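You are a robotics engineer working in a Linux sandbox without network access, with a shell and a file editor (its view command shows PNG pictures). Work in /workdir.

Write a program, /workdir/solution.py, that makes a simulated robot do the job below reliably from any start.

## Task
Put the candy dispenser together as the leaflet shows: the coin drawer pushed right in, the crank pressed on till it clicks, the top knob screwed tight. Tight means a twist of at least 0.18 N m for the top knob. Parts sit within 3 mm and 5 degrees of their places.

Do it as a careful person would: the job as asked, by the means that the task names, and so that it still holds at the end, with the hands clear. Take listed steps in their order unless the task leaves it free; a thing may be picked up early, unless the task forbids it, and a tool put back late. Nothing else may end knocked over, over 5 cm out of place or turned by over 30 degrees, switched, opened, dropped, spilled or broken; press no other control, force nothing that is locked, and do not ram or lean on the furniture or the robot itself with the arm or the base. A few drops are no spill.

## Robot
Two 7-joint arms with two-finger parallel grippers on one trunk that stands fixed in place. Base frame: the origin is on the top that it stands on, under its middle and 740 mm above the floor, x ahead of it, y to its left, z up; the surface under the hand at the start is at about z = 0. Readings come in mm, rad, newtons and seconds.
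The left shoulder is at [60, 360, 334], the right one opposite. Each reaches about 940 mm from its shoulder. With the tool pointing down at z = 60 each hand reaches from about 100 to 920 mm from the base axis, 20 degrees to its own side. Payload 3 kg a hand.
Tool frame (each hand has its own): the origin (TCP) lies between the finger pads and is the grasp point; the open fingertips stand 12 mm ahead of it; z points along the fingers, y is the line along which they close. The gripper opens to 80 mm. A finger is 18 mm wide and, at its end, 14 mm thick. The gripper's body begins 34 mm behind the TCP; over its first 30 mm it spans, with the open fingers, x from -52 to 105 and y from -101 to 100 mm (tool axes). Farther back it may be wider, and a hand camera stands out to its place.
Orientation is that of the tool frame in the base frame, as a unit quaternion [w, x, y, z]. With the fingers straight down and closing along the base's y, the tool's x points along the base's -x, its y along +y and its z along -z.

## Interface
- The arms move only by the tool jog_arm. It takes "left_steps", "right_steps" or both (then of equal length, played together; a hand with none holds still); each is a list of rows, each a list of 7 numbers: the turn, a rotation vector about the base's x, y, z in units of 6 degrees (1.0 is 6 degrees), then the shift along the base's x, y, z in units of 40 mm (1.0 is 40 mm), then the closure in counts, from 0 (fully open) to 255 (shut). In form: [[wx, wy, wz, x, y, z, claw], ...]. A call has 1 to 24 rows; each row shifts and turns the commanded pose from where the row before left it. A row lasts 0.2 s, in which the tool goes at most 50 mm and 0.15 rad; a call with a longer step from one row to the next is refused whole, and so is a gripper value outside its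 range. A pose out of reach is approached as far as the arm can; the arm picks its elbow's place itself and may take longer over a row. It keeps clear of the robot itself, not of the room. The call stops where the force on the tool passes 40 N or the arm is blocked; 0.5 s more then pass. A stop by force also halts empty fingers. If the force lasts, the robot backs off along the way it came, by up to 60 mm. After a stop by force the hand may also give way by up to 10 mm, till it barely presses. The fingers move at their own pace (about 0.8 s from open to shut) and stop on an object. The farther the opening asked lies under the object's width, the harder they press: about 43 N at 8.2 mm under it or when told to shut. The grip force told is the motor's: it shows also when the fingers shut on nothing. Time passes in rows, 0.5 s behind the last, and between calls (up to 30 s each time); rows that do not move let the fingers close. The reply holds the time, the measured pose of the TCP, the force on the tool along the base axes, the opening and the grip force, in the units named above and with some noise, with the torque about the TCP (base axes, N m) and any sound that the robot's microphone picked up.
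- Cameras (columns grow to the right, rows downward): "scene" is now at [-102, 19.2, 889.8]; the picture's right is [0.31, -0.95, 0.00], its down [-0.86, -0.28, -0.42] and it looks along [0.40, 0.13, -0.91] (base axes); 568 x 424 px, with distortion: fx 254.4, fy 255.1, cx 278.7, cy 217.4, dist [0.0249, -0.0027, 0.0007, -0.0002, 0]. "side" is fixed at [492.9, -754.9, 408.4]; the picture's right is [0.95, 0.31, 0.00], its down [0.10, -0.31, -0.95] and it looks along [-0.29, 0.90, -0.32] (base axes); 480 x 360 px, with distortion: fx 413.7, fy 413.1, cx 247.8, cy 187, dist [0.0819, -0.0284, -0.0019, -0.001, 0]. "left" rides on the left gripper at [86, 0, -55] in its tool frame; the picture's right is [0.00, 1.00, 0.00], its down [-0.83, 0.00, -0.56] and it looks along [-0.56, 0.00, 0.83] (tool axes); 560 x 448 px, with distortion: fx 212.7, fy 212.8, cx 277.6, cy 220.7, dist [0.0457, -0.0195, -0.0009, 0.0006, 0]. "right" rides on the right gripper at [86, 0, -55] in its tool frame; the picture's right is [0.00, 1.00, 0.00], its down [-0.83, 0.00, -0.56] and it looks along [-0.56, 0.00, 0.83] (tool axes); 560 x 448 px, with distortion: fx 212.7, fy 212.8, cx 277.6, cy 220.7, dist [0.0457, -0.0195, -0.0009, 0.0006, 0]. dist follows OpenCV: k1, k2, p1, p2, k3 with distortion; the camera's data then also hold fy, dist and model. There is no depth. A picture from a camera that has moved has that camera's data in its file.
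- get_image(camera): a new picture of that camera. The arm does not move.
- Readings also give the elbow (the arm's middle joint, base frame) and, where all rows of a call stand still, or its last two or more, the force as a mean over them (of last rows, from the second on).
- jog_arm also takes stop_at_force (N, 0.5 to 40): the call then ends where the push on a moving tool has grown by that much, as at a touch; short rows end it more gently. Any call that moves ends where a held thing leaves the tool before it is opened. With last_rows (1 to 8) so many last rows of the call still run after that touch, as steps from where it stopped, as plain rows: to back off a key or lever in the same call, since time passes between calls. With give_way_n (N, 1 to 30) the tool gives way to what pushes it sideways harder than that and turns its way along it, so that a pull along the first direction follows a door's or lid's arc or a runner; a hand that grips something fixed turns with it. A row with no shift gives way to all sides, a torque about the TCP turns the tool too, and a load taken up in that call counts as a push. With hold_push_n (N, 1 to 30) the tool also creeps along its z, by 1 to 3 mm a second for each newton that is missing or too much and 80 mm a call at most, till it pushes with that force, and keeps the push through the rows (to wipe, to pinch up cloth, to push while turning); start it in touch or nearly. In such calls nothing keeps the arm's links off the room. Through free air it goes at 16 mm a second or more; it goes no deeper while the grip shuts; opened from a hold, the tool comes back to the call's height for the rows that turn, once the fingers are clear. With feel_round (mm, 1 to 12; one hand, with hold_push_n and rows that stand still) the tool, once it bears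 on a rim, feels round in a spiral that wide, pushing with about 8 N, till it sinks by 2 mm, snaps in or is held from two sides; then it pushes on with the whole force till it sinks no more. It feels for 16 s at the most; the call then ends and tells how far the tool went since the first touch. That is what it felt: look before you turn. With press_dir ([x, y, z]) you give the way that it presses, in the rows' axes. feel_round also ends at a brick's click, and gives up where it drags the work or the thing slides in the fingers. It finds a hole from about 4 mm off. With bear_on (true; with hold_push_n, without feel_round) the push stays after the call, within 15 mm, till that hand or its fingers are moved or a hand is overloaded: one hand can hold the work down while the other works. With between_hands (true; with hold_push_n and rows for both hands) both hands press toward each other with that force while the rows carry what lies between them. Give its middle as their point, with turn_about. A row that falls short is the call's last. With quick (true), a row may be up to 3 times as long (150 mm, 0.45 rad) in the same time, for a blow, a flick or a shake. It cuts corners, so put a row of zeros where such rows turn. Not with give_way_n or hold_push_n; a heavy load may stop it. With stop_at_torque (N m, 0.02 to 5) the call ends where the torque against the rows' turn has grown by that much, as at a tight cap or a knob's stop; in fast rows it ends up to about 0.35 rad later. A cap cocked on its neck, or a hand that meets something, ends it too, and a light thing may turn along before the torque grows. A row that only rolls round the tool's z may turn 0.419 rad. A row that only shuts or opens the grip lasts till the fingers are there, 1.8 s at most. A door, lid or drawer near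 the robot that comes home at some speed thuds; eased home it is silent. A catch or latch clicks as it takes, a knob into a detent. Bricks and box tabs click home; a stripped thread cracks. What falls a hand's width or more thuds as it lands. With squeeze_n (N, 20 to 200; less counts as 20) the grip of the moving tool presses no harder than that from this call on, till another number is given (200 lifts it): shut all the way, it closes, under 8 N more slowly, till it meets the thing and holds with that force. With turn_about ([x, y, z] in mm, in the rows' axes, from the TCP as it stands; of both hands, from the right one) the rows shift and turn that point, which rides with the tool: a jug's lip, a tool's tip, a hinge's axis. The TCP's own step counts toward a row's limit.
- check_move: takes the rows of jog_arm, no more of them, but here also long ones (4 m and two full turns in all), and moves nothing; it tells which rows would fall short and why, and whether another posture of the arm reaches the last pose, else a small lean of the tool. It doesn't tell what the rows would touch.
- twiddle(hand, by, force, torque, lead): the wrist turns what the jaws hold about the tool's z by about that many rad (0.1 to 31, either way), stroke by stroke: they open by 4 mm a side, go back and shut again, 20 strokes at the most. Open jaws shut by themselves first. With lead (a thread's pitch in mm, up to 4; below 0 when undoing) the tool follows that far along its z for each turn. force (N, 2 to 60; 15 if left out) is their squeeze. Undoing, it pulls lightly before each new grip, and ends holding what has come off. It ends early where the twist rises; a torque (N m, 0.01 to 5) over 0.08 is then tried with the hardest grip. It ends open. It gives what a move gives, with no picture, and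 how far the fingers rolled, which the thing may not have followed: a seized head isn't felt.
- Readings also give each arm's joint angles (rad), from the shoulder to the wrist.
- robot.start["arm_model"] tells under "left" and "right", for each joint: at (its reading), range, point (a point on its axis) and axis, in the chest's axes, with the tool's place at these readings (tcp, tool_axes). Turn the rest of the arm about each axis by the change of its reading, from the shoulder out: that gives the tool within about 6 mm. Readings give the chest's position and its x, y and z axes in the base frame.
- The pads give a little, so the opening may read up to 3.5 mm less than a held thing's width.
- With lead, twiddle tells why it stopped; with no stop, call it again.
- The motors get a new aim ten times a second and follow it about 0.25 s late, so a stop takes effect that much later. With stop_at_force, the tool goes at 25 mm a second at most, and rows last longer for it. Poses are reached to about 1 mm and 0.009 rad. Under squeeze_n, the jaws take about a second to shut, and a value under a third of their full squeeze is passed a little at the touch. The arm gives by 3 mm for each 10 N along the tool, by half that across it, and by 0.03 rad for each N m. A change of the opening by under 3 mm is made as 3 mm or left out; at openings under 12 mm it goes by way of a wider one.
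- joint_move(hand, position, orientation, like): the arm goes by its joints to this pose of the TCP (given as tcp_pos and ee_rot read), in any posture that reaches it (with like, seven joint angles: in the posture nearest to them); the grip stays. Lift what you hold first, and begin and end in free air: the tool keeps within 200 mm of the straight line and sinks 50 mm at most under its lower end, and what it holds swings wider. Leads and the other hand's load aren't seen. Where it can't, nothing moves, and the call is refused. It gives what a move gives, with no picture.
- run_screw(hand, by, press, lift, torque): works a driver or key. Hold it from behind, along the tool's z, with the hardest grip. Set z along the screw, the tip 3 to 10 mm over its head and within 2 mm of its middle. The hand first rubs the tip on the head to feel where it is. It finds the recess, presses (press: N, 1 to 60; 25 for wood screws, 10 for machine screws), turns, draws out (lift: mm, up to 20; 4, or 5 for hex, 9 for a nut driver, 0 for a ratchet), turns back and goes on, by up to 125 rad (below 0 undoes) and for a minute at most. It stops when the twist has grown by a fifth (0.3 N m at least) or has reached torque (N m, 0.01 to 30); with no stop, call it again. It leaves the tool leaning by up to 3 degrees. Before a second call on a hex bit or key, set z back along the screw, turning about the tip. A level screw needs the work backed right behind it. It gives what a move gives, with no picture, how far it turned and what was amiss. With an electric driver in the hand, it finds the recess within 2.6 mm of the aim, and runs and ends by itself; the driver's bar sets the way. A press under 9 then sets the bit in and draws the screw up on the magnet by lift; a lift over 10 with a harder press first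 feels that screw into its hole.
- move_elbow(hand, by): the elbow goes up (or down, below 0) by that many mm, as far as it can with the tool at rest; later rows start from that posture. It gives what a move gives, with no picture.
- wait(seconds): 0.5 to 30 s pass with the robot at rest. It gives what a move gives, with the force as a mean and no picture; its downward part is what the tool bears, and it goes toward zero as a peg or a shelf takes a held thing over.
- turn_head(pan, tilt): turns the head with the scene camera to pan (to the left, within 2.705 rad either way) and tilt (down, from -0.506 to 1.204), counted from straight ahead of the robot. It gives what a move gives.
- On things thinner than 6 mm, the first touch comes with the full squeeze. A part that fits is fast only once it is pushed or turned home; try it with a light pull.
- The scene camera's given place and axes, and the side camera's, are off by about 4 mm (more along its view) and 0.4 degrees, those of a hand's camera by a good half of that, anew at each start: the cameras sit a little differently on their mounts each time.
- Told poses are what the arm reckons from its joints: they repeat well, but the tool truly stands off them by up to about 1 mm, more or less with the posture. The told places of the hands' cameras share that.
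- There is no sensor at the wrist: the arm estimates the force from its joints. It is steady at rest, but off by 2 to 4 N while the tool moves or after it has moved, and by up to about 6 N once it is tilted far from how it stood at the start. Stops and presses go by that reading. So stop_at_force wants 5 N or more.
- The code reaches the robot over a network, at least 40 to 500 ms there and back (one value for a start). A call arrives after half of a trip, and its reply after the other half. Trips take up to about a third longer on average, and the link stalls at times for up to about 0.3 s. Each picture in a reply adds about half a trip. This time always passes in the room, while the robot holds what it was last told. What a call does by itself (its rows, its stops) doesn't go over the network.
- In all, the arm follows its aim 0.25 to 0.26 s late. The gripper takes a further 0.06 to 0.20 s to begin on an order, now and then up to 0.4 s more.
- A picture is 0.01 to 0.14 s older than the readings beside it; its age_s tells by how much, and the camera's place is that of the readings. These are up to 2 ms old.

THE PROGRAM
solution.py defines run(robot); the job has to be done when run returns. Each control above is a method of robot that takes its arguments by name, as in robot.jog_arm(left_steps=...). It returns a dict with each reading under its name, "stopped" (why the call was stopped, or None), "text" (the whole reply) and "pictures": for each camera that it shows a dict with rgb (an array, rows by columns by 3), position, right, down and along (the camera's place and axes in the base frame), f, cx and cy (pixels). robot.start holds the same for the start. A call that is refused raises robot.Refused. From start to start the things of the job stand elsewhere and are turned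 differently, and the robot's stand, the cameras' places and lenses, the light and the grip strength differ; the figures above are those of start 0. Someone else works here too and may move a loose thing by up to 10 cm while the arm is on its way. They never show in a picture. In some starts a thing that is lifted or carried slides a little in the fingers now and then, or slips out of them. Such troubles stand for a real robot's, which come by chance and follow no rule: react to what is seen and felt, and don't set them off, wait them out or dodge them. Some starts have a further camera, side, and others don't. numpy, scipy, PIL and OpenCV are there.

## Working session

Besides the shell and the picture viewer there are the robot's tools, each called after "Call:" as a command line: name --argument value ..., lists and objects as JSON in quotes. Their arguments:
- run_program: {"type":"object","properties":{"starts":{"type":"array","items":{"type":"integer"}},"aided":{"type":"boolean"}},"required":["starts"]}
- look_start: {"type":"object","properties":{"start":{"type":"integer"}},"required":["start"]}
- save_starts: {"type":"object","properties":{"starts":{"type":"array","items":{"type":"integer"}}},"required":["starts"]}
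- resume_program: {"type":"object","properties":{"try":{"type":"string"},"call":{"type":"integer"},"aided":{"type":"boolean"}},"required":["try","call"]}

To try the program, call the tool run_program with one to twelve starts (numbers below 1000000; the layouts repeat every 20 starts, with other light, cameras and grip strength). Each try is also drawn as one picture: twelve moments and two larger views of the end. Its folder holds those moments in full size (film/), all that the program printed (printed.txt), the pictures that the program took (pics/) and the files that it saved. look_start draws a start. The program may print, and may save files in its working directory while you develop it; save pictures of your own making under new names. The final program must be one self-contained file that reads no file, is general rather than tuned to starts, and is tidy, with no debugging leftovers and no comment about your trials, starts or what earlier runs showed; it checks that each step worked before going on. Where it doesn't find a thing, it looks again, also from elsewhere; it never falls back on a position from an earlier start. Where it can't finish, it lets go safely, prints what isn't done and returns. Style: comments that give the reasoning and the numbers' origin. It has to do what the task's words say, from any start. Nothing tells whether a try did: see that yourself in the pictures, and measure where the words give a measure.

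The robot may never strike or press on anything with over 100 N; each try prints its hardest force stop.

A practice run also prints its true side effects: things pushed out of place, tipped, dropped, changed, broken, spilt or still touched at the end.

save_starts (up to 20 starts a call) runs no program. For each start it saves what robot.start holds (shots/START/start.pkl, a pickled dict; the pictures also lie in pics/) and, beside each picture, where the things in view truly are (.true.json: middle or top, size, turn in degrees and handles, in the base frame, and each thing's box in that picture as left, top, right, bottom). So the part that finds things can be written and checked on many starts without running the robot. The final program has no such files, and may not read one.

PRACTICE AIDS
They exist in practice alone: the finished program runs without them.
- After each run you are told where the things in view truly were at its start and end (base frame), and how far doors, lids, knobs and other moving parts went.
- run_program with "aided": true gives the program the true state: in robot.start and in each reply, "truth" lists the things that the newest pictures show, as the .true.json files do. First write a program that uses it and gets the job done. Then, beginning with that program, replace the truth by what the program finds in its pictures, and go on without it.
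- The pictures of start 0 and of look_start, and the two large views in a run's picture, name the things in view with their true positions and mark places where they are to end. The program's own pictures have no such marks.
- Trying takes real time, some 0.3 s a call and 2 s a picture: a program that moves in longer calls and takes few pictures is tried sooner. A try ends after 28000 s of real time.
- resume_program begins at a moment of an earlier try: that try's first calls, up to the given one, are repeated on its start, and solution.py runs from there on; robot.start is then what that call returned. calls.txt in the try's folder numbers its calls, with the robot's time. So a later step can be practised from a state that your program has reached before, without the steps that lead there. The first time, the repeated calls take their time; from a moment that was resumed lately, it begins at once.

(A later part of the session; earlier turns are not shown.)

```bash
cd /workdir && cat src/50_rig.py src/70_grips.py src/75_plans.py src/77_station.py
```

```text
class Rig:
    """The robot, and what it knows of the table."""

    def __init__(self, robot):
        self.robot, self.reply = robot, robot.start
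        self.arms = [Arm(self, hand) for hand in HANDS]
        self.fixed = robot_blocks([arm.chain for arm in self.arms])
        self.places = {}   # the poses of the base, the leaflet and the loose parts
        self.built = []    # the parts that sit on the base
        self.clicked = False

    def call(self, name, **arguments):
        self.reply = getattr(self.robot, name)(**arguments)
        self.clicked |= any("heard" in line and "click" in line for line in self.reply["text"].splitlines())

    def picture(self, camera):
        return self.robot.get_image(camera=camera)["pictures"][camera]

    def on_table(self, points, margin):
        return (points[..., 0] < 700 - margin) & (np.abs(points[..., 1]) < 620 - margin)

    def base_blocks(self, frame):
        blocks = [block(frame, (48, 48), 9, 100), block(frame, radius=54, top=135), block(frame, radius=7, top=270),
                  block(frame, (12, 30), 2, 95, (74, 0))]   # the drawer's handle and the crank
        if "globe" in self.built:
            blocks += [block(frame, radius=62, top=205), block(frame, radius=47, top=245),
                       block(frame, radius=15, top=285)]
        return blocks

    def blocks_of(self, name):
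        frame = self.places[name]
        if name == "base":
            return self.base_blocks(frame)
        if name == "leaflet":   # 420 x 193 x 265 mm; its face leans back from its front edge
            return [block(frame, (210, 96.5 - 14 * k), 0, 53 * (k + 1), (0, 14 * k)) for k in range(5)]
        balls = load_balls(name, frame)
        middle = (balls[:, :2].min(0) + balls[:, :2].max(0)) / 2
        radius = (np.linalg.norm(balls[:, :2] - middle, axis=1) + balls[:, 3]).max()
        return [block(pose([*middle, 0.0]), radius=radius, top=(balls[:, 2] + balls[:, 3]).max())]

    def blocks(self, near=()):
        """What stands on the table, but for the things in `near`."""
        return [row for name in self.places if name not in near for row in self.blocks_of(name)]

    def plans(self, ways, arms=None, **options):
        """Plans for either arm, the best first. The other arm is taken to get out of the way, but for its shoulder."""
        found = []
        for arm in arms or self.arms:
            found += arm.plans(ways, other=(arm.other.chain.points[1:2], np.array([75.0])), **options)
        return sorted(found, key=lambda plan: plan.cost)

    def make_room(self, plan):
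        """Get the other arm out of the plan's way; tells whether it is."""
        other = plan.arm.other
        swept = [plan.arm.balls(joints) for joints in plan.path]
        centres, radii = np.array([balls[0] for balls in swept]), swept[0][1]

        def room(joints):
            return ball_gap(centres, radii, *other.balls(joints)).min()

        if room(other.joints) < 60.0 and other.holds is None:
            parkings = other.parkings()
            merit = [min(room(joints), 60.0) - 5 * np.abs(joints - other.joints).max() for joints in parkings]
            for k in np.argsort(merit)[::-1][:3]:
                if room(parkings[k]) > 15.0 and other.travel(parkings[k]):
                    break
        return room(other.joints) > 15.0

    def begin(self, plans):
        """Bring an arm to the beginning of the first of the plans that can be carried out."""
        for plan in plans[:10]:
            if self.make_room(plan) and plan.arm.travel(plan.path[0]) and plan.arm.can_follow(plan.way):
                return plan
        raise Trouble("no arm can get there")

    def park(self, arm):
        arm.rise()
        parkings = arm.parkings()
        return any(arm.travel(parkings[k]) for k in np.argsort(np.abs(parkings - arm.joints).max(1))[:3])


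# ---------------------------------------------------------------------------
# How each part is held, and the way that it takes to its seat
# ---------------------------------------------------------------------------

HOVER = 65.0   # mm over a grip from which the hand's camera has the whole part in view
ROD_OPENING = 44.0
LEANS = (-33 * DEG, 53 * DEG)   # beyond these, the camera or the hand's back meets the table


class Grip:
    """The tool's pose in the part's frame, the opening to come with, and the width between the pads."""

    def __init__(self, tool, opening, width, cost=0.0):
        self.tool, self.opening, self.width, self.cost = tool, opening, width, cost


def over(point, floor, heading, lean):
    """A tool pose above `point` whose fingers' lowest corner (9 x 12.3 mm from the TCP) is at height `floor`."""
    return tool_pose([*point, floor + 12.3 * math.cos(lean) + 9.0 * abs(math.sin(lean))], heading, lean)


def crank_grips(frame):
    """Across the ends of its bar, so that the pads line it up. The leans are those that it has on the pin."""
    grips, middle = [], carry(frame, 21.3 * AHEAD)
    for twin in PARTS["crank"].twins:
        for lean in (33, 41, 60):
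            tool = frame @ twin @ tool_pose([0.0, 0.0, 0.0], math.pi, lean * DEG)
            if tool[2, 2] < 0.0 and LEANS[0] < math.asin(tool[2, 0]) < LEANS[1]:
                tool = over(middle[:2], max(middle[2] - 11.0, 1.2), bearing(tool[:3, 0]), math.asin(tool[2, 0]))
                grips.append(Grip(inverse(frame) @ tool, 70.0, 46.0))
    return grips


def round_grips(name, leans):
    """Rings are taken by their wall: they are wider than the jaws open, and the gasket would squash."""
    radius, floor, opening, width = {
        "wheel": (0.0, 10.5, 50.0, 22.0), "guard": (0.0, 4.0, 50.0, 22.0), "gasket": (44.5, 1.2, 32.0, 7.0),
        "globe": (0.0, 99.4, 80.0, 66.0), "ring": (37.6, 4.0, 30.0, 6.0), "dome": (0.0, 16.5, 56.0, 27.0),
        "knob": (0.0, 8.0, 56.0, 27.0)}[name]
    headings = (-90, 90) if radius else range(0, 120, 15) if name in ("wheel", "guard") else (0,)
    return [Grip(over((radius, 0.0), floor, heading * DEG, lean * DEG), opening, width)
            for heading in headings for lean in leans]


def seating_grips(name, frame):
    """The grips with which the part, lying at `frame`, can be brought to its seat.

    The rod is longer than the fingers. With a lean of over 45 degrees it passes between the
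    hand's body and its camera, so whatever has to go far down the rod is held that way.
    """
    if name == "drawer":
        return [Grip(over((19.0, 0.0), 1.8, math.pi, 45 * DEG), 44.0, 15.0)]
    if name == "crank":
        return crank_grips(frame)
    return round_grips(name, (47,) if name in ("wheel", "guard", "gasket") else (0,))


def fetching_grips(name, frame):
    """The grips that are good enough to move the part to another place on the table."""
    leans = (-27, -14, 0, 15, 30, 42, 51)
    if name == "drawer":     # by its handle, across its tray, or by its back wall
        holds = [((17.0, 0.0), 1.8, 0, 44.0, 15.0), ((-20.0, 0.0), 3.0, 0, 80.0, 58.0), ((-53.0, 0.0), 6.0, 90, 24.0, 3.0)]
    elif name == "crank":    # by the ends of its bar, or across one of them
        middle, _, height = carry(resting(frame), 21.3 * AHEAD)
        holds = [((middle, 0.0), max(height - 9.0, 1.2), 0, 70.0, 46.0)]
        holds += [((middle, side * 19.0), max(height - 9.0, 1.2), 90, 40.0, 13.0) for side in (-1, 1)]
    else:
        return round_grips(name, leans)
    to_part = inverse(resting(frame))
    return [Grip(to_part @ over(point, floor, (heading + side) * DEG, lean * DEG), opening, width, cost=0.4 * k)
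            for k, (point, floor, heading, opening, width) in enumerate(holds) for side in (0, 180) for lean in leans
            # Fingers on the drawer's handle must not lean over its front plate.
            if not (name == "drawer" and k == 0 and lean * math.cos(side * DEG) > 16)]


def resting(frame):
    """The same height and tilt, but at the origin, with the y axis (which is level) along y."""
    return pose(frame[2, 3] * UP, spin(math.pi / 2 - bearing(frame[:3, 1])) @ frame[:3, :3])


# How high over its seat a part is let go: where the rod would reach the hand, or a finger the base.
LET_GO = {"wheel": 72.0, "guard": 56.0, "gasket": 2.5, "globe": 0.0, "ring": 3.0, "dome": 0.0, "knob": 0.0}


def route(name):
    """The part's poses in the base's frame, from where it waits while the base is measured to where it is let go."""
    seat = PARTS[name].seat
    if name == "drawer":   # the hand's back would meet the base on the last 22 mm
        return [shifted(seat, [66.0, 0.0, 35.0]), shifted(seat, [66.0, 0.0, -seat[2, 3]]),
                shifted(seat, 60.0 * AHEAD), shifted(seat, 22.0 * AHEAD)]
    if name == "crank":
        return [shifted(seat, 50.0 * AHEAD), shifted(seat, 16.0 * AHEAD), seat]
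    return [shifted(seat, (ROD_TOP + 20.0 - seat[2, 3]) * UP), shifted(seat, LET_GO[name] * UP)]


def pick_ways(tool):
    """Straight down to a grip or, for a leaning hand, also along its fingers, under what overhangs."""
    hover, back = shifted(tool, HOVER * UP), tool @ pose(-170.0 * UP)
    ways = [[overhead(hover), overhead(hover), hover, tool]]
    if tool[2, 2] > -0.95:
        ways.append([overhead(back), back, tool @ pose(-HOVER * UP), tool])
    return ways


def lookouts(tool, base):
    """Two poses beside `tool` from which the camera sees the rod past the load, from ways 90 degrees apart."""
    camera = tool @ MOUNT
    ahead = level(bearing(camera[:3, 2]))
    shift = (base[:3, 3] - camera[:3, 3]) * [1.0, 1.0, 0.0] - 50.0 * ahead
    return [shifted(tool, shift + side * 52.0 * np.cross(UP, ahead)) for side in (-1, 1)]


def rod_tools(base, leans):
    """Tool poses on the rod. At this height its end stays 12 mm short of the hand's body."""
    return [tool_pose(carry(base, 246.0 * UP), heading * DEG, lean * DEG)
            for heading in range(0, 360, 30) for lean in leans]


def seat_way(name, base, twin, held):
    """The tool's way when it holds the part at `held` and sets it turned by `twin`."""
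    tools = [base @ stop @ twin @ inverse(held) for stop in route(name)]
    if name not in ("drawer", "crank"):
        tools = lookouts(tools[0], base) + tools
    return [overhead(tools[0], load_balls(name, held)), *tools]


# ---------------------------------------------------------------------------
# Choosing the arm, the grip and, where need be, a better place for a part
# ---------------------------------------------------------------------------

def grouped(grips):
    """The grips that come with the same opening, so that they can be planned together."""
    return [[grip for grip in grips if grip.opening == opening] for opening in {grip.opening for grip in grips}]


def pick_plans(rig, name, frame, grips, arms=None):
    """Plans that come down on the part at `frame`, the best first. Each tells its grip."""
    twins = [pose()] if name == "crank" else PARTS[name].twins
    found = []
    for group in grouped(grips):
        offers = [(way, grip) for grip in group for twin in twins for way in pick_ways(frame @ twin @ grip.tool)]
        for plan in rig.plans([way for way, _ in offers], arms, gap=group[0].opening, load=NO_LOAD,
                              blocks=rig.blocks((name,))):
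            plan.grip = offers[plan.index][1]
            plan.cost += plan.grip.cost
            found.append(plan)
    return sorted(found, key=lambda plan: plan.cost)


def holding_plans(rig, work, base):
    """Plans for the other arm to take the rod while the arm of `work` is on the last stretch of its way."""
    swept = [work.arm.balls(joints) for joints in work.path[-3:]]
    worker = tuple(np.concatenate(column) for column in zip(*swept))
    ways = [[overhead(tool @ pose(-60.0 * UP)), tool @ pose(-60.0 * UP), tool] for tool in rod_tools(base, (-25, 0, 30))]
    return work.arm.other.plans(ways, ROD_OPENING, NO_LOAD, rig.blocks(("base", "crank")), worker, rig.base_blocks(base))


def seat_plans(rig, name, base, held, width, arms=None):
    """Plans that bring the part, held at `held`, to its seat. Each tells how the part is turned there."""
    twins = PARTS[name].twins
    found = rig.plans([seat_way(name, base, twin, held) for twin in twins], arms, gap=width + 16.0,
                      load=load_balls(name, held), blocks=rig.blocks((name, "base")), tall=rig.base_blocks(base))
    for plan in found:
        plan.twin = twins[plan.index]
    if name == "crank":
        found = [plan for arm in rig.arms for plan in [plan for plan in found if plan.arm is arm][:3]]
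        for plan in found:
            plan.cost += min((hold.cost for hold in holding_plans(rig, plan, base)), default=math.inf)
        found = sorted((plan for plan in found if plan.cost < math.inf), key=lambda plan: plan.cost)
    return found


def seating_costs(rig, name, frame, base):
    """What it costs to seat the part, for each pair of an arm and a grip that can do it."""
    costs = {}
    for grip in seating_grips(name, frame):
        for plan in seat_plans(rig, name, base, inverse(grip.tool), grip.width)[::-1]:
            costs[plan.arm, grip] = plan.cost
    return costs


def direct_plans(rig, name, frame, costs):
    """Plans that pick the part up at `frame` such that it can be seated without a change of grip."""
    found = []
    for arm in rig.arms:
        for plan in pick_plans(rig, name, frame, [grip for user, grip in costs if user is arm], [arm]):
            plan.cost += costs[arm, plan.grip]
            found.append(plan)
    return sorted(found, key=lambda plan: plan.cost)


def free_spots(rig, name, near, reserved):
    """Places on the table with room round them and within easy reach, the best first."""
    spots = np.array([(x, y, 0.0) for x in range(170, 620, 30) for y in range(-540, 541, 30)])
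    spots = spots[rig.on_table(spots, 90.0)]
    blocks = rig.blocks((name,)) + rig.fixed + list(reserved)
    size = np.max(np.linalg.norm(PARTS[name].balls[:, :2], axis=1) + PARTS[name].balls[:, 3])
    for_part = room_left(spots[:, None] + 5 * UP, np.array([size]), blocks)
    for_hand = room_left(spots[:, None] + 90 * UP, np.zeros(1), blocks)
    reach = np.min([np.linalg.norm((spots - arm.chain.points[1])[:, :2], axis=1) for arm in rig.arms], 0)
    merit = (np.minimum(for_part, 50.0) + 0.6 * np.minimum(for_hand, 190.0) - 0.5 * np.maximum(400.0 - reach, 0.0)
             - 0.04 * np.linalg.norm(spots[:, :2] - near[:2], axis=1))
    chosen = []
    for k in np.argsort(-merit):
        if for_part[k] > 18.0 and all(np.linalg.norm(spots[k] - spot) > 65.0 for spot in chosen):
            chosen.append(spots[k])
    return chosen[:14]


def turns_on_table(name, frame, spot):
    """The poses in which the part can be laid down at that spot, as it lies now but turned."""
    count = 12 if name in ("drawer", "crank") else 1
    return [shifted(twin @ resting(frame), spot) for twin in spins(count)]


def fetch_plans(rig, name, frame, costs, reserved=()):
    """Plans that pick the part up to lay it where a direct plan works. Each tells that pose."""
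    picks = {}
    for plan in pick_plans(rig, name, frame, fetching_grips(name, frame)):
        picks.setdefault((plan.arm, plan.grip), plan)
    picks = [plan for arm in rig.arms for plan in [plan for plan in picks.values() if plan.arm is arm][:4]]
    found = []
    for tried, spot in enumerate(free_spots(rig, name, frame[:3, 3], reserved) if picks else []):
        for goal in turns_on_table(name, frame, spot):
            onward = direct_plans(rig, name, goal, costs)
            for pick in picks if onward else []:
                for plan in pick_plans(rig, name, goal, [pick.grip], [pick.arm])[:1]:
                    option = Plan(pick.arm, pick.index, pick.way, pick.path, pick.cost + plan.cost + onward[0].cost)
                    option.grip, option.goal = pick.grip, goal
                    found.append(option)
        if found and min(plan.cost for plan in found) < min(pick.cost for pick in picks) + 1.0 + 0.7 * tried:
            break
    return sorted(found, key=lambda plan: plan.cost)


# ---------------------------------------------------------------------------
# Where the base is worked on
# ---------------------------------------------------------------------------

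BASE_RADIUS = 80.0   # to its corners
BASE_LIFT = 6.0      # it is carried so low that a slip does no harm


class Station:
    """A pose for the base, and the parts that must be moved out of the way first."""

    def __init__(self, frame, hindering, cost):
        self.frame, self.hindering, self.cost = frame, hindering, cost

    def reserved(self, rig):
        """The room that the base needs on its way there, and the hand before its front."""
        way = [between(rig.places["base"], self.frame, share) for share in np.linspace(0.0, 1.0, 8)]
        return ([block(frame, radius=BASE_RADIUS + 10.0, top=30.0) for frame in way] + rig.base_blocks(self.frame)
                + [block(self.frame, (90, 110), 0, 30.0, (150, 0))])


def picking_cost(rig, name):
    frame = rig.places[name]
    return min((plan.cost for plan in pick_plans(rig, name, frame, fetching_grips(name, frame))), default=math.inf)


def working_cost(rig, base, hindering=()):
    """How awkward the work is with the base at that pose; infinite if some of it cannot be done."""
    present, cost = rig.places, 0.0
    rig.places = {name: frame for name, frame in present.items() if name not in hindering} | {"base": base}
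    try:
        # The gasket goes deepest down the rod and the globe is the bulkiest: where they can be seated, all can.
        for name in ("drawer", "crank", "gasket", "globe"):
            if name in present and cost < math.inf:
                cost += min(seating_costs(rig, name, present[name], base).values(), default=math.inf)
        for name, frame in rig.places.items():
            if name in PARTS and apart(frame, base)[0] < 230.0 and cost < math.inf:
                cost += 0.3 * picking_cost(rig, name)
    finally:
        rig.places = present
    return cost


def stations(rig):
    """Stations at which a hand can get before the base's front, the most promising first."""
    present = rig.places["base"][:3, 3]
    spots = np.array([present] + [(x, y, 0.0) for x in range(210, 600, 25) for y in range(-500, 501, 25)])
    spots = spots[rig.on_table(spots, 130.0) & (np.linalg.norm(spots - present, axis=1) < 420.0)]
    ways = present + np.linspace(0.0, 1.0, 16)[:, None] * (spots[:, None] - present)
    frames = np.array([[shifted(twin, spot) for twin in spins(24)] for spot in spots])
    held = inverse(seating_grips("drawer", None)[0].tool)
    tools, load = frames @ route("drawer")[1] @ inverse(held), load_balls("drawer", held)

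    def in_the_way(blocks, of_hand=True):
        room = room_left(ways[:, :, None], np.array([BASE_RADIUS]), blocks)
        # The base may stand close to a thing where it is, so long as it moves away from it.
        blocked = (room < np.minimum(room[:, :1] - 1.0, 10.0)).any(1) | (room[:, -1] < 15.0)
        return blocked[:, None] | (of_hand & (rig.arms[0].hand_room(tools, 32.0, load, blocks) < 8.0))

    fixed = rig.blocks(("base", *PARTS))
    costs = np.where(in_the_way(fixed + rig.fixed) | ~rig.on_table(tools[..., :3, 3], 20.0), math.inf,
                     np.linalg.norm(spots - present, axis=1)[:, None] / 200.0)
    hinders = {name: in_the_way(rig.blocks_of(name), name != "drawer") for name in rig.places if name in PARTS}
    for name, hindered in hinders.items():
        costs[hindered] += 2.0 + 0.3 * picking_cost(rig, name)
    order = [k for k in zip(*np.unravel_index(np.argsort(costs, None), costs.shape)) if costs[k] < math.inf]
    found = {}
    for first in range(0, len(order), 300):
        batch = order[first:first + 300]
        if len(found) > 60 and costs[batch[0]] > sorted(found.values())[30]:
            break
        for plan in rig.plans([[tools[k]] for k in batch], gap=32.0, load=load, blocks=fixed):
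            found.setdefault(batch[plan.index], costs[batch[plan.index]] + 3.0 * plan.cost)
    return [Station(frames[k], [name for name in hinders if hinders[name][k]], costs[k])
            for k in sorted(found, key=found.get)]


def carrying_plans(rig, goal):
    """Plans that take the base by its rod and set it down at `goal`."""
    present, ways = rig.places["base"], []
    for tool in rod_tools(present, (0,)):
        end = goal @ inverse(present) @ tool
        ways.append([overhead(tool), tool, shifted(tool, BASE_LIFT * UP), shifted(end, BASE_LIFT * UP), end, overhead(end)])
    return rig.plans(ways, gap=ROD_OPENING, load=NO_LOAD, blocks=rig.blocks(("base",)))


def best_station(rig, content):
    """The best station; None if the work costs less than `content` where the base is, or nothing is better."""
    least, best, tried = working_cost(rig, rig.places["base"]), None, []
    print("    here", round(least, 1))  #DBG
    for station in stations(rig) if least > content else []:
        if any(np.all(np.less(apart(station.frame, other), (40.0, 0.3))) for other in tried):
            continue
        tried.append(station.frame)
        plans = carrying_plans(rig, station.frame)
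        cost = station.cost + plans[0].cost + working_cost(rig, station.frame, station.hindering) if plans else math.inf
        print("   ", station.frame[:2, 3], round(bearing(station.frame[:3, 0]) / DEG), station.hindering, round(station.cost, 1), round(cost, 1))  #DBG
        if cost + 1.0 < least:
            least, best = cost + 1.0, station
        if least < 5.0 + 0.6 * len(tried):
            break
    if least == math.inf:
        raise Trouble("there is no place for the base at which the hands can work")
    return best
```

```bash
cd /workdir && cat src/80_steps.py src/85_front.py dev/truth.py dev/fake.py dev/t3.py dev/t4.py dev/sv.py dev/e13.py dev/e12.py dev/vis.py
```

```text
# ---------------------------------------------------------------------------
# Taking a part and laying it down
# ---------------------------------------------------------------------------

def measure_lying(name, views, guess):
    """The pose of a part on the table: only its place and its turn about the upright are open."""
    rest, edges = resting(guess), PARTS[name].edges
    to_part = inverse(rest)
    turns = 0.2 if len(PARTS[name].twins) < 24 else 0.0
    found = best_fit(views, lambda eye, up: edges(carry(to_part, eye), rest[2, :3]).placed(rest), guess @ to_part,
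                     [6.0, 6.0, 0.02, 0.0, 0.0, turns], reach=(9, 6, 4, 2.5, 1.5, 1.5))
    return Fit(found.frame @ rest, found.support, found.count)


def measure_held(arm, view):
    """Where the part sits in the hand: it may have shifted as the jaws shut, or slid since."""
    part = PARTS[arm.holds]
    turns = 0.03 if len(part.twins) < 24 else 0.0
    found = fit([view], part.edges, arm.tool @ arm.held, [1.5, 1.5, 1.5, 0.03, 0.03, turns])
    change = inverse(arm.tool @ arm.held) @ found.frame
    print("  in hand", arm.holds, change[:3, 3], turn_vector(change[:3, :3]) / DEG, round(found.support, 2), found.count, arm.gap)
    return found


def come_down(arm, tool):
    """Go on to a pose at the table; the last stretch, where the fingers could meet something, by feel."""
    distance = apart(arm.tool, tool)[0]
    arm.follow(between(tool, arm.tool, min(26.0 / distance, 1.0)), pace=SLOW * 1.5, rest=1)
    if arm.feel(tool[:3, 3] - arm.tool[:3, 3], force=8.0, pace=2.5):
        return False
    if apart(arm.tool, tool)[0] > 0.7:
        arm.settle(tool)
    return True


def take(rig, name, plans):
    """Pick the part up by the first plan that works out, after a close look. Gives that plan."""
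    plan = rig.begin(plans)
    arm, grip, (*above, hover, tool) = plan.arm, plan.grip, plan.way
    arm.set_gap(grip.opening)
    arm.follow(*above, hover, rest=2)
    found = measure_lying(name, [arm.look()], rig.places[name])
    move = found.frame @ inverse(rig.places[name])
    print(" take", name, arm.name, "lean", round(math.asin(tool[2, 0]) / DEG), found.frame[:3, 3], apart(move @ tool, tool), round(found.support, 2), found.count)
    rig.places[name] = found.frame
    tool = move @ tool
    if not come_down(arm, tool):
        raise Trouble(f"a finger met something on its way to the {PARTS[name].title}")
    # The jaws centre it between them, so it can be off only in the other two directions.
    held = shifted(inverse(tool) @ found.frame, (inverse(arm.tool) @ tool)[:3, 3] * [1.0, 0.0, 1.0])
    arm.grip(0.0)
    print("  gap", arm.gap, arm.force, arm.reading("grip_force"))
    if not grip.width - 5.0 < arm.gap < grip.width + 3.0:
        raise Trouble(f"the jaws did not shut on the {PARTS[name].title}")
    arm.holds, arm.held = name, held
    del rig.places[name]
    arm.follow(between(arm.tool, hover, 0.2), pace=SLOW)
    arm.follow(hover, pace=BRISK, rest=2)
    found = measure_held(arm, arm.look())
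    arm.follow(*above[::-1])
    return plan


def lay_down(rig, arm, goal):
    """Lay what the hand holds on the table at `goal`."""
    name = arm.holds
    twins = [pose()] if name == "crank" else PARTS[name].twins
    ways = [way for twin in twins for way in pick_ways(goal @ twin @ inverse(arm.held))]
    plan = rig.begin(rig.plans(ways, [arm], gap=arm.gap + 20.0, load=NO_LOAD, blocks=rig.blocks()))
    *above, hover, tool = plan.way
    arm.follow(*above, hover, rest=1)
    come_down(arm, shifted(tool, 0.5 * UP))
    rig.places[name] = tool @ arm.held
    arm.release()
    arm.follow(between(arm.tool, hover, 0.4), pace=SLOW)
    arm.follow(hover, *above[::-1])


def pick_up(rig, name):
    """Take the part with a grip that can seat it; first move it to where that works, if need be."""
    costs = seating_costs(rig, name, rig.places[name], rig.places["base"])
    plans = direct_plans(rig, name, rig.places[name], costs)
    if not plans:
        plan = take(rig, name, fetch_plans(rig, name, rig.places[name], costs))
        lay_down(rig, plan.arm, plan.goal)
        plans = direct_plans(rig, name, rig.places[name], costs)
    return take(rig, name, plans).arm


# ---------------------------------------------------------------------------
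# Seating the parts
# ---------------------------------------------------------------------------

def measure_base(rig, views):
    found = fit(views, base_edges, rig.places["base"], [5.0, 5.0, 0.7, 0.0, 0.0, 0.1], reach=(9, 6, 4, 2.5, 1.5, 1.5))
    print("  base", found.frame[:3, 3], bearing(found.frame[:3, 0]) / DEG, round(found.support, 2), found.count)
    return found


def stack(rig, arm):
    """Bring the part down over the rod."""
    name = arm.holds
    plan = rig.begin(seat_plans(rig, name, rig.places["base"], arm.held, arm.gap, [arm]))
    views = []
    arm.follow(plan.way[0])
    for lookout in plan.way[1:3]:
        arm.follow(lookout, pace=BRISK, rest=2)
        views.append(arm.look_past())
    base = rig.places["base"] = measure_base(rig, views).frame
    bottom = 257.0 if "dome" in rig.built else 232.0
    rod = fit(views, lambda eye, up: rod_edges(eye, up, bottom), base, [1.5, 1.5, 0.0, 0.0, 0.0, 0.0], reach=(4, 2.5, 1.5, 1.5))
    print("  rod", rod.frame[:3, 3] - base[:3, 3], round(rod.support, 2), rod.count)
    if name != "globe":
        base = rod.frame
    for view in views:
        view.blocked = []
    found = measure_held(arm, views[-1])
    if name != "globe":
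        arm.held = inverse(arm.tool) @ found.frame
    seat = base @ PARTS[name].seat @ plan.twin

    def tool_at(height):
        return shifted(seat, (height - PARTS[name].seat[2, 3]) * UP) @ inverse(arm.held)

    def height():
        return (arm.tool @ arm.held)[2, 3] - base[2, 3]

    def report(tag):
        print("  ", tag, (inverse(base) @ arm.tool @ arm.held)[:3, 3], arm.force)

    last = PARTS[name].seat[2, 3] + LET_GO[name]
    arm.follow(tool_at(ROD_TOP + 20.0), pace=BRISK)
    if name in ("wheel", "guard", "dome", "knob"):
        arm.settle(tool_at(ROD_TOP + 4.0))
        report("over")
        goal = max(ROD_TOP - 10.0, last) if name != "knob" else 250.0
        met = arm.feel(tool_at(goal)[:3, 3] - arm.tool[:3, 3], pace=1.0)
        report(f"in {met}")
        if name == "knob":
            return
        met = arm.feel(tool_at(last)[:3, 3] - arm.tool[:3, 3], force=8.0, pace=4.0 if name != "dome" else 2.0)
        report(f"down {met}")
    else:
        arm.follow(tool_at(last + 20.0), pace=SLOW * 1.5, rest=2)
        views = [arm.look_past()]
        measure_base(rig, views)
        views[0].blocked = []
        measure_held(arm, views[0])
        arm.settle(tool_at(last + 10.0))
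        report("over")
        met = arm.feel(tool_at(last)[:3, 3] - arm.tool[:3, 3])
        report(f"down {met}")
    arm.release()
    rig.built.append(name)
    arm.follow(shifted(arm.tool, 15.0 * UP), pace=SLOW)
    arm.follow(shifted(arm.tool, 50.0 * UP), pace=BRISK, rest=2)
    found = fit([arm.look()], PARTS[name].edges, seat, [1.5, 1.5, 3.0, 0.03, 0.03, 0.2 if name in ("wheel", "guard") else 0.0])
    change = inverse(seat) @ found.frame
    print("  seated", change[:3, 3], turn_vector(change[:3, :3]) / DEG, round(found.support, 2), found.count)
    arm.rise()


# ---------------------------------------------------------------------------
# The drawer and the crank
# ---------------------------------------------------------------------------

def insert_drawer(rig, arm):
    plan = rig.begin(seat_plans(rig, "drawer", rig.places["base"], arm.held, arm.gap, [arm]))
    arm.follow(plan.way[0])
    arm.follow(plan.way[1], pace=BRISK, rest=2)
    base = rig.places["base"] = measure_base(rig, [arm.look_past()]).frame
    base[2, 3] = 0.0
    # The slot leaves a millimetre. Gripped anew on the table before it, the drawer is level and at a known height.
    _, doorstep, before, deep = (base @ stop for stop in route("drawer"))
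    come_down(arm, shifted(doorstep @ inverse(arm.held), 0.7 * UP))
    arm.grip(30.0)
    view = arm.look()
    found = measure_lying("drawer", [view], doorstep)
    print("  doorstep", (inverse(doorstep) @ found.frame)[:3, 3], found.support)
    rep(rig, arm, "doorstep")
    base = rig.places["base"] = measure_base(rig, [arm.look_past()]).frame
    base[2, 3] = 0.0
    _, doorstep, before, deep = (base @ stop for stop in route("drawer"))
    arm.grip(0.0)
    arm.held[:3, 3] += arm.tool[:3, :3].T @ (UP * -(arm.tool @ arm.held)[2, 3])
    inward = -base[:3, 0]
    arm.follow(shifted(doorstep, 9.7 * UP) @ inverse(arm.held), pace=SLOW / 2)
    arm.settle(shifted(before, 0.7 * UP) @ inverse(arm.held))
    rep(rig, arm, "before")
    met = arm.feel(12.0 * inward, pace=1.0)
    rep(rig, arm, f"in {met}")
    met = arm.feel((deep @ inverse(arm.held) - arm.tool)[:3, 3], force=8.0, pace=2.5)
    rep(rig, arm, f"deep {met}")
    arm.release()
    rig.built.append("drawer")
    arm.follow(shifted(arm.tool, -30.0 * inward), pace=SLOW)
    arm.grip(0.0)
    lean = abs(math.asin(arm.tool[2, 0]))
    home = 56.4 + 26.6 + 12.3 * math.sin(lean) + 9.0 * math.cos(lean)
    left = carry(inverse(base), arm.tool[:3, 3])[0] - home
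    met = arm.feel((left + 3.0) * inward, force=5.0, pace=1.5)
    rep(rig, arm, f"pushed {met} {home}")
    arm.follow(shifted(arm.tool, -30.0 * inward), pace=SLOW, rest=2)
    view = arm.look()
    base = rig.places["base"] = measure_base(rig, [view]).frame
    arm.rise()


def hold_base(rig, work):
    plan = rig.begin(holding_plans(rig, work, rig.places["base"]))
    arm, (above, hover, tool) = plan.arm, plan.way
    print(" holder", arm.name, "lean", round(math.asin(tool[2, 0]) / DEG), plan.cost)
    arm.set_gap(ROD_OPENING)
    arm.follow(above)
    arm.follow(hover, pace=BRISK, rest=2)
    rod = fit([arm.look()], rod_edges, rig.places["base"], [1.5, 1.5, 0.0, 0.0, 0.0, 0.0], reach=(6, 4, 2.5, 1.5))
    shift = (rod.frame - rig.places["base"])[:3, 3]
    print("  rod", shift, rod.support)
    arm.follow(shifted(tool, shift), pace=SLOW, rest=2)
    arm.grip(0.0)
    arm.holds = "base"
    rep(rig, work.arm, f"gripped {arm.gap} {arm.force} {arm.tool[:3, 3]}")
    arm.jog([arm.row()] * 8, hold_push_n=25.0, press_dir=[0.0, 0.0, -1.0], bear_on=True)
    print(rig.reply["text"][:600])
    rep(rig, work.arm, f"pressed {arm.gap} {arm.force} {arm.tool[:3, 3]}")
    return plan


def press_crank(rig, arm):
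    plan = rig.begin(seat_plans(rig, "crank", rig.places["base"], arm.held, arm.gap, [arm]))
    arm.follow(plan.way[0])
    arm.follow(plan.way[1], pace=BRISK, rest=2)
    rig.places["base"] = measure_base(rig, [arm.look_past()]).frame
    hold = hold_base(rig, plan)
    base = rig.places["base"] = measure_base(rig, [arm.look_past()]).frame
    base[2, 3] = 0.0
    measure_held(arm, arm.look())
    inward = -base[:3, 0]
    arm.settle(base @ route("crank")[1] @ plan.twin @ inverse(arm.held))
    rep(rig, arm, "before")
    rig.clicked = False
    met = arm.feel(18.0 * inward, force=8.0, pace=1.0)
    rep(rig, arm, f"on {met} {rig.clicked}")
    for force in (14.0, 22.0, 30.0):
        met = arm.feel(12.0 * inward, force=force, pace=0.7)
        rep(rig, arm, f"push {force} {met} {rig.clicked} {hold.arm.force}")
    arm.release()
    rig.built.append("crank")
    arm.follow(shifted(arm.tool, -35.0 * inward), pace=SLOW, rest=2)
    arm.look()
    hold.arm.grip(ROD_OPENING)
    rep(rig, arm, f"let go {hold.arm.force} {hold.arm.tool[:3, 3]}")
    hold.arm.holds = None
    hold.arm.follow(hold.way[1], pace=SLOW)
    hold.arm.follow(hold.way[0])
    rig.park(hold.arm)
    arm.rise()
    rep(rig, arm, "end")


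import pickle
np.set_printoptions(precision=2,suppress=True,linewidth=200)
NAMES={'candy dispenser base':'base','coin drawer':'drawer','dispenser crank':'crank','dispensing wheel':'wheel','guard plate':'guard','globe gasket':'gasket','dispenser globe':'globe','top ring':'ring','dispenser dome':'dome','top knob':'knob','leaflet':'leaflet'}
def true_frame(t):
    n=NAMES[t['name']]; c=t['centre']; y=t['yaw']*DEG; z=t['foot_top_z'][0]
    if n=='base': return pose([*c[:2],z],spin(y-90*DEG))@pose([-3,0,0])
    if n=='drawer': return pose([*c[:2],z],spin(y-90*DEG))@pose([14,0,0])
    if n=='crank':
        if t['foot_top_z'][1]>26: return pose([*c[:2],0],spin(y-90*DEG)@turn([0,-90*DEG,0]))
        return pose([*c[:2],0],spin(y-90*DEG))@pose([-13,0,11.7],turn([0,11*DEG,0]))
    return pose([*c[:2],z],spin(y))
class TruthRig(Rig):
    def take(s,r):
        s.T=getattr(s,'T',{})
        for t in r.get('truth',[]):
            n=NAMES[t['name']]; s.T[n]=t
            if n not in s.built and all(a.holds!=n for a in s.arms) and (n not in s.places or np.linalg.norm((s.places[n]-true_frame(t))[:2,3])>5): s.places[n]=true_frame(t)
    def picture(s,cam):
        r=s.robot.get_image(camera=cam); s.take(r); return r['pictures'][cam]
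    def call(s,name,**k):
        Rig.call(s,name,**k)
        for l in s.reply['text'].split('\n'):
            if 'heard' in l or 'stopped' in l or 'felt' in l: print('   >',l[:250])
def save(name,v): pickle.dump(dict(rgb=v.rgb,f=v.focal[0],fy=v.focal[1],cx=v.centre[0],cy=v.centre[1],dist=v.dist,camera=v.camera,tool=v.tool,gap=v.gap),open(name+'.pkl','wb'))

_look=Arm.look; _N=[0]
def look(s):
    v=_look(s); _N[0]+=1; save('v%03d_%s'%(_N[0],s.holds or ''),v); print('    [v%03d]'%_N[0],end=''); return v
Arm.look=look
def setup(robot):
    g=TruthRig(robot); g.take(robot.start)
    for a in g.arms: f=true_mount(robot.start['pictures'][a.name],80); a.mount=f.frame; print('mount',f.support)
    for a in g.arms: a.follow(shifted(a.tool,[0,0,100]))
    for a in g.arms: g.park(a)
    g.picture('scene')
    if len(g.places)<11:
        for a in g.arms: g.picture(a.name)
    print(sorted(g.places)); return g

def resume(robot,n,built,places=None):
    """dev only: pick up in the middle of an earlier try"""
    st=pickle.load(open(f'/workdir/shots/{n}/start.pkl','rb'))
    robot.start.setdefault('arm_model',st['arm_model'])
    g=TruthRig(robot); g.built=list(built)
    for a in g.arms: a.mount=true_mount(st['pictures'][a.name],80).frame
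    import json,glob
    for k in (n%20,n%20+20,n%20+40):
        for f in sorted(glob.glob(f'/workdir/shots/{k}/pics/*.true.json')): g.take(dict(truth=json.load(open(f))['things']))
    g.places.update(places or {}); g.picture('scene'); return g
from lay import layout
class Fake:
    class Refused(Exception): pass
    def __init__(s,n):
        s.start=pickle.load(open(f'/workdir/shots/{n}/start.pkl','rb')); s.T=layout(n); s.start['truth']=list(s.T.values())
        s.ch={h:Chain(s.start,h) for h in HANDS}; s.q={h:np.array(s.start[h+'_joint angles']) for h in HANDS}; s.gap={h:80. for h in HANDS}; s.log=[]
    def rep(s):
        r=dict(stopped=None,text='',clock=0)
        for h in HANDS:
            t=s.ch[h].frames(s.q[h])[0][0]
            r[h+'_tcp_pos']=t[:3,3]; r[h+'_ee_rot']=np.roll(Rotation.from_matrix(t[:3,:3]).as_quat(),1); r[h+'_joint angles']=s.q[h]; r[h+'_finger_gap']=s.gap[h]; r[h+'_wrist_force']=[0,0,0]
        return r
    def jog_arm(s,**k):
        for h in HANDS:
            t=s.ch[h].frames(s.q[h])[0][0]
            for row in k.get(h+'_steps',[]):
                t=pose(t[:3,3]+40*np.array(row[3:6]),turn(np.array(row[:3])*6*DEG)@t[:3,:3]); s.gap[h]=80*(1-row[6]/255)
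                s.q[h]=s.ch[h].solve(t,s.q[h][None],3)[0][0]
        return s.rep()
    def joint_move(s,hand,position,orientation,like):
        s.q[hand]=s.ch[hand].solve(pose(position,Rotation.from_quat(np.roll(orientation,-1)).as_matrix()),np.array([like]),5)[0][0]; return s.rep()
    def check_move(s,**k): return dict(text='')
    def get_image(s,camera): return dict(pictures=s.start['pictures'],truth=s.start['truth'])
exec(open('/workdir/dev/vis.py').read())
import time
exec(open('/workdir/dev/fake.py').read()); exec(open('/workdir/dev/truth.py').read())
for n in [int(a) for a in sys.argv[1:]] or range(20):
    g=TruthRig(Fake(n)); g.take(g.robot.start); out=[]; t0=time.time()
    b=g.places['base']
    try: S=best_station(g,5.0)
    except Trouble as e: print(n,e); continue
    t1=time.time()-t0
    if S:
        for name in S.hindering:
            F=g.places[name]; D=clearing_plans(g,name,S) if 'clearing_plans' in globals() else fetch_plans(g,name,F,seating_costs(g,name,F,S.frame),S.reserved(g))
            out.append('clear %s %s'%(name,'%s%.1f'%(D[0].goal[:2,3].round(),D[0].cost) if D else 'FAIL'))
            if D: g.places[name]=D[0].goal
        g.places['base']=S.frame
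    base=g.places['base']
    for name,part in PARTS.items():
        F=g.places[name]; C=seating_costs(g,name,F,base)
        if not C: res='NOSEAT'+('' if pick_plans(g,name,F,fetching_grips(name,F)) else '+NOPICK')
        else:
            D=direct_plans(g,name,F,C)
            if D: res='%s%.1f'%(D[0].arm.name[0].upper(),D[0].cost)
            else:
                D=fetch_plans(g,name,F,C)
                res='f%s%.1f'%(D[0].arm.name[0].upper(),D[0].cost) if D else 'FAIL'+('' if pick_plans(g,name,F,fetching_grips(name,F)) else '+NOPICK')
        del g.places[name]
        out.append(name[:3]+' '+res); g.built.append(name)
    print('L',n,b[:2,3].round(),round(bearing(b[:3,0])/DEG),'->',base[:2,3].round(),round(bearing(base[:3,0])/DEG),'|'.join(out),round(t1),round(time.time()-t0),flush=True)
exec(open('/workdir/dev/sv.py').read())
import time
for r in RUNS[int(sys.argv[1])::int(sys.argv[2])]:
    V,T=load(r); g=TruthRig(Fake(int(r[-2:]))); t0=time.time()
    M=Maps(V); M.hide(g.fixed); tab=M.table(); ok=depth_within(tab,M.cells)>5
    s=''
    for name in PATTERNS:
        f=M.find(name,ok); F=T[name]
        mid=[13,0,0] if name=='crank' else [0,0,0]
        d=np.linalg.norm((carry(f.frame,mid)-carry(F,mid))[:2]); per={'wheel':120,'guard':120}.get(name,360)
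        a=wrap(bearing(f.frame[:3,1])-bearing(F[:3,1]),per*DEG)/DEG
        far=M.find(name,ok&(np.linalg.norm((M.cells-F[:3,3])[...,:2],axis=2)>45)) if name!='leaflet' else f
        s+='%s %.2f/%.2f %d%s%s| '%(name[:3],f.support,far.support,d,(',%d'%a if len(PATTERNS[name][0].turns)>1 else ''),'U' if f.frame[2,0]>.5 else '')
        g.places[name]=F; M.hide(g.blocks_of(name))
    print(r[-3:],s,tab.min(0),tab.max(0),round(time.time()-t0),flush=True)
exec(open('/workdir/dev/vis.py').read())
exec(open('/workdir/dev/fake.py').read()); exec(open('/workdir/dev/truth.py').read())
RUNS=sorted(glob.glob('/workdir/runs/02[45]_start1*'))
def load(r):
    V=[LV(f'{r}/s{i}') for i in range(4)]; T={k:true_frame(t) for k,t in pickle.load(open(f'{r}/T.pkl','rb')).items()}
    return V,T
import json
def view_from(rig,x,y,arms=None):
    ways=[]
    for h in (180,150,210,120,240):
        t=tool_pose([0,0,0],h*DEG,34*DEG); ways.append([shifted(t,np.array([x,y,445.])-(t@MOUNT)[:3,3])])
    P=rig.plans(ways,arms,gap=80,load=NO_LOAD,blocks=[])
    for p in P: p.cost+=0.3*((p.index+1)//2)
    p=rig.begin(sorted(P,key=lambda p:p.cost)); p.arm.jog([p.arm.row()]*2); return p.arm
def run(robot):
    g=TruthRig(robot); g.take(robot.start); T=dict(g.T); g.places={}; g.take=lambda r:T.update({NAMES[t['name']]:t for t in r.get('truth',[])})
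    for a in g.arms: f=true_mount(robot.start['pictures'][a.name],80); a.mount=f.frame; print('mount',f.support,f.frame[:3,3])
    for a in g.arms: a.follow(shifted(a.tool,[0,0,100]))
    for i,(k,x,y) in enumerate(((1,380,-470),(0,380,470),(0,380,150),(1,380,-150))):
        if i in (2,3): g.park(g.arms[1-k])
        a=view_from(g,x,y,[g.arms[k]]); v=_look(a); save(f's{i}',v)
        f=true_mount(dict(rgb=v.rgb,f=v.focal[0],fy=v.focal[1],cx=v.centre[0],cy=v.centre[1],dist=v.dist),80); print(a.name,'mount',f.support,f.frame[:3,3],bearing(a.tool[:3,0])/DEG)
        pickle.dump(dict(balls=[b.balls() for b in g.arms],hand=a.name,T=dict(T)),open(f'b{i}.pkl','wb'))
    pickle.dump(T,open('T.pkl','wb')); print(len(T),g.reply['clock'])
def rep(g,arm,tag):
    g.picture('scene'); T=g.T; b=true_frame(T['base'])
    s=''
    for n in ('drawer','crank'):
        t=T[n]; c=carry(inverse(b),t['centre'])
        if np.hypot(*c[:2])<150: s+=' %s %s %s'%(n,c,np.round(t['foot_top_z'],1))
    print('  ',tag,'F',arm.force,'base',b[:3,3],round(bearing(b[:3,0])/DEG,1),s, 'own',(inverse(g.places['base'])@arm.tool@arm.held)[:3,3] if arm.holds else carry(inverse(g.places['base']),arm.tool[:3,3]))
def run(robot):
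    g=setup(robot)
    insert_drawer(g,pick_up(g,'drawer'))
    press_crank(g,pick_up(g,'crank'))
import sys,glob,pickle,json; sys.path.insert(0,'/workdir/dev')
from mont import mont
for _f in sorted(glob.glob('/workdir/src/*.py')): exec(compile(open(_f).read(),_f,'exec'))
np.set_printoptions(precision=2,suppress=True,linewidth=200)
def draw(view,shape,frame,size=None,scale=4,hide=True,flip=True,extra=()):
    e=shape(carry(inverse(frame),view.eye),frame[2,:3]).placed(frame)
    if hide: e=e.only(~view.hidden(e.point))
    px=view.pixels(e.point); px=px[view.inside(px)]
    if len(px)==0: px=np.array([view.centre])
    c=(px.min(0)+px.max(0))/2; r=max((px.max(0)-px.min(0)).max()/2*1.2,20)
    S=size or int(2*r*scale); s=S/(2*r)
    M=np.array([[s,0,S/2-s*c[0]],[0,s,S/2-s*c[1]]])
    im=cv2.warpAffine(view.rgb,M,(S,S),flags=cv2.INTER_CUBIC)
    for p in px@M[:,:2].T+M[:,2]: cv2.circle(im,(int(p[0]*16),int(p[1]*16)),16,(0,255,255),-1,cv2.LINE_AA,4)
    return im[::-1,::-1].copy() if flip else im
def told(pic): return pose(pic['position'],Rotation.from_matrix(np.array([pic['right'],pic['down'],pic['along']]).T).as_matrix())
def LV(f):
    d=pickle.load(open(f if f.endswith('.pkl') else f+'.pkl','rb')); return View(d,d['camera'],d['tool'],d['gap'])
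def plane(v,o,a,b,ar,br,s,grid=None):
    u=np.arange(ar[0],ar[1],s); w=np.arange(br[1],br[0],-s)
    P=np.asarray(o,float)+u[None,:,None]*np.asarray(a,float)+w[:,None,None]*np.asarray(b,float)
    m=v.pixels(P).astype(np.float32)
    im=cv2.remap(v.rgb,m[...,0],m[...,1],cv2.INTER_CUBIC)
    im=(255*(im/255.)**0.6).astype(np.uint8)
    if grid:
        ov=im.copy()
        for g in np.arange(np.ceil(ar[0]/grid)*grid,ar[1],grid):
            X=int(round((g-ar[0])/s)); cv2.line(ov,(X,0),(X,im.shape[0]),(0,255,255),1)
        for g in np.arange(np.ceil(br[0]/grid)*grid,br[1],grid):
            Y=int(round((br[1]-g)/s)); cv2.line(ov,(0,Y),(im.shape[1],Y),(0,255,255),1)
        im=cv2.addWeighted(im,0.75,ov,0.25,0)
        for g in np.arange(np.ceil(ar[0]/grid/2)*grid*2,ar[1],grid*2): cv2.putText(im,'%g'%g,(int((g-ar[0])/s)-8,im.shape[0]-4),0,0.35,(255,255,0),1)
        for g in np.arange(np.ceil(br[0]/grid/2)*grid*2,br[1],grid*2): cv2.putText(im,'%g'%g,(0,int((br[1]-g)/s)+4),0,0.35,(255,255,0),1)
    return im
def side(v,c,ar,br,s,grid=5):
    d=np.asarray(c,float)-v.eye; a=level(bearing(d)-math.pi/2); return plane(v,c,a,UP,ar,br,s,grid)
def zoom(v,c,r,S=400):
    px=v.pixels(np.asarray(c,float)); k=S/(2*r*v.focal[0]/((np.asarray(c)-v.eye)@v.camera[:3,2]))
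    M=np.array([[-k,0,S/2+k*px[0]],[0,-k,S/2+k*px[1]]]); im=cv2.warpAffine(v.rgb,M,(S,S),flags=cv2.INTER_CUBIC); return (255*(im/255.)**0.7).astype(np.uint8)
```

```bash
cd /workdir; ls runs; ls start0/pics
```

```text
002_start1
003_start2
004_start2
005_start4
006_start6
007_start6
008_start3
009_start6
012_start4
013_start18
014_start18
015_start4
016_start24
017_start16
017_start6
018_start16
019_start16
020_start16
021_start16
022_start3
022_start6
023_start18
023_start6
024_start100
024_start101
024_start102
024_start103
025_start104
025_start105
025_start106
025_start107
025_start108
025_start109
025_start110
025_start111
025_start112
025_start113
025_start114
025_start115
000_left.json
000_left.png
000_right.json
000_right.png
000_scene.json
000_scene.png
000_side.json
000_side.png
```

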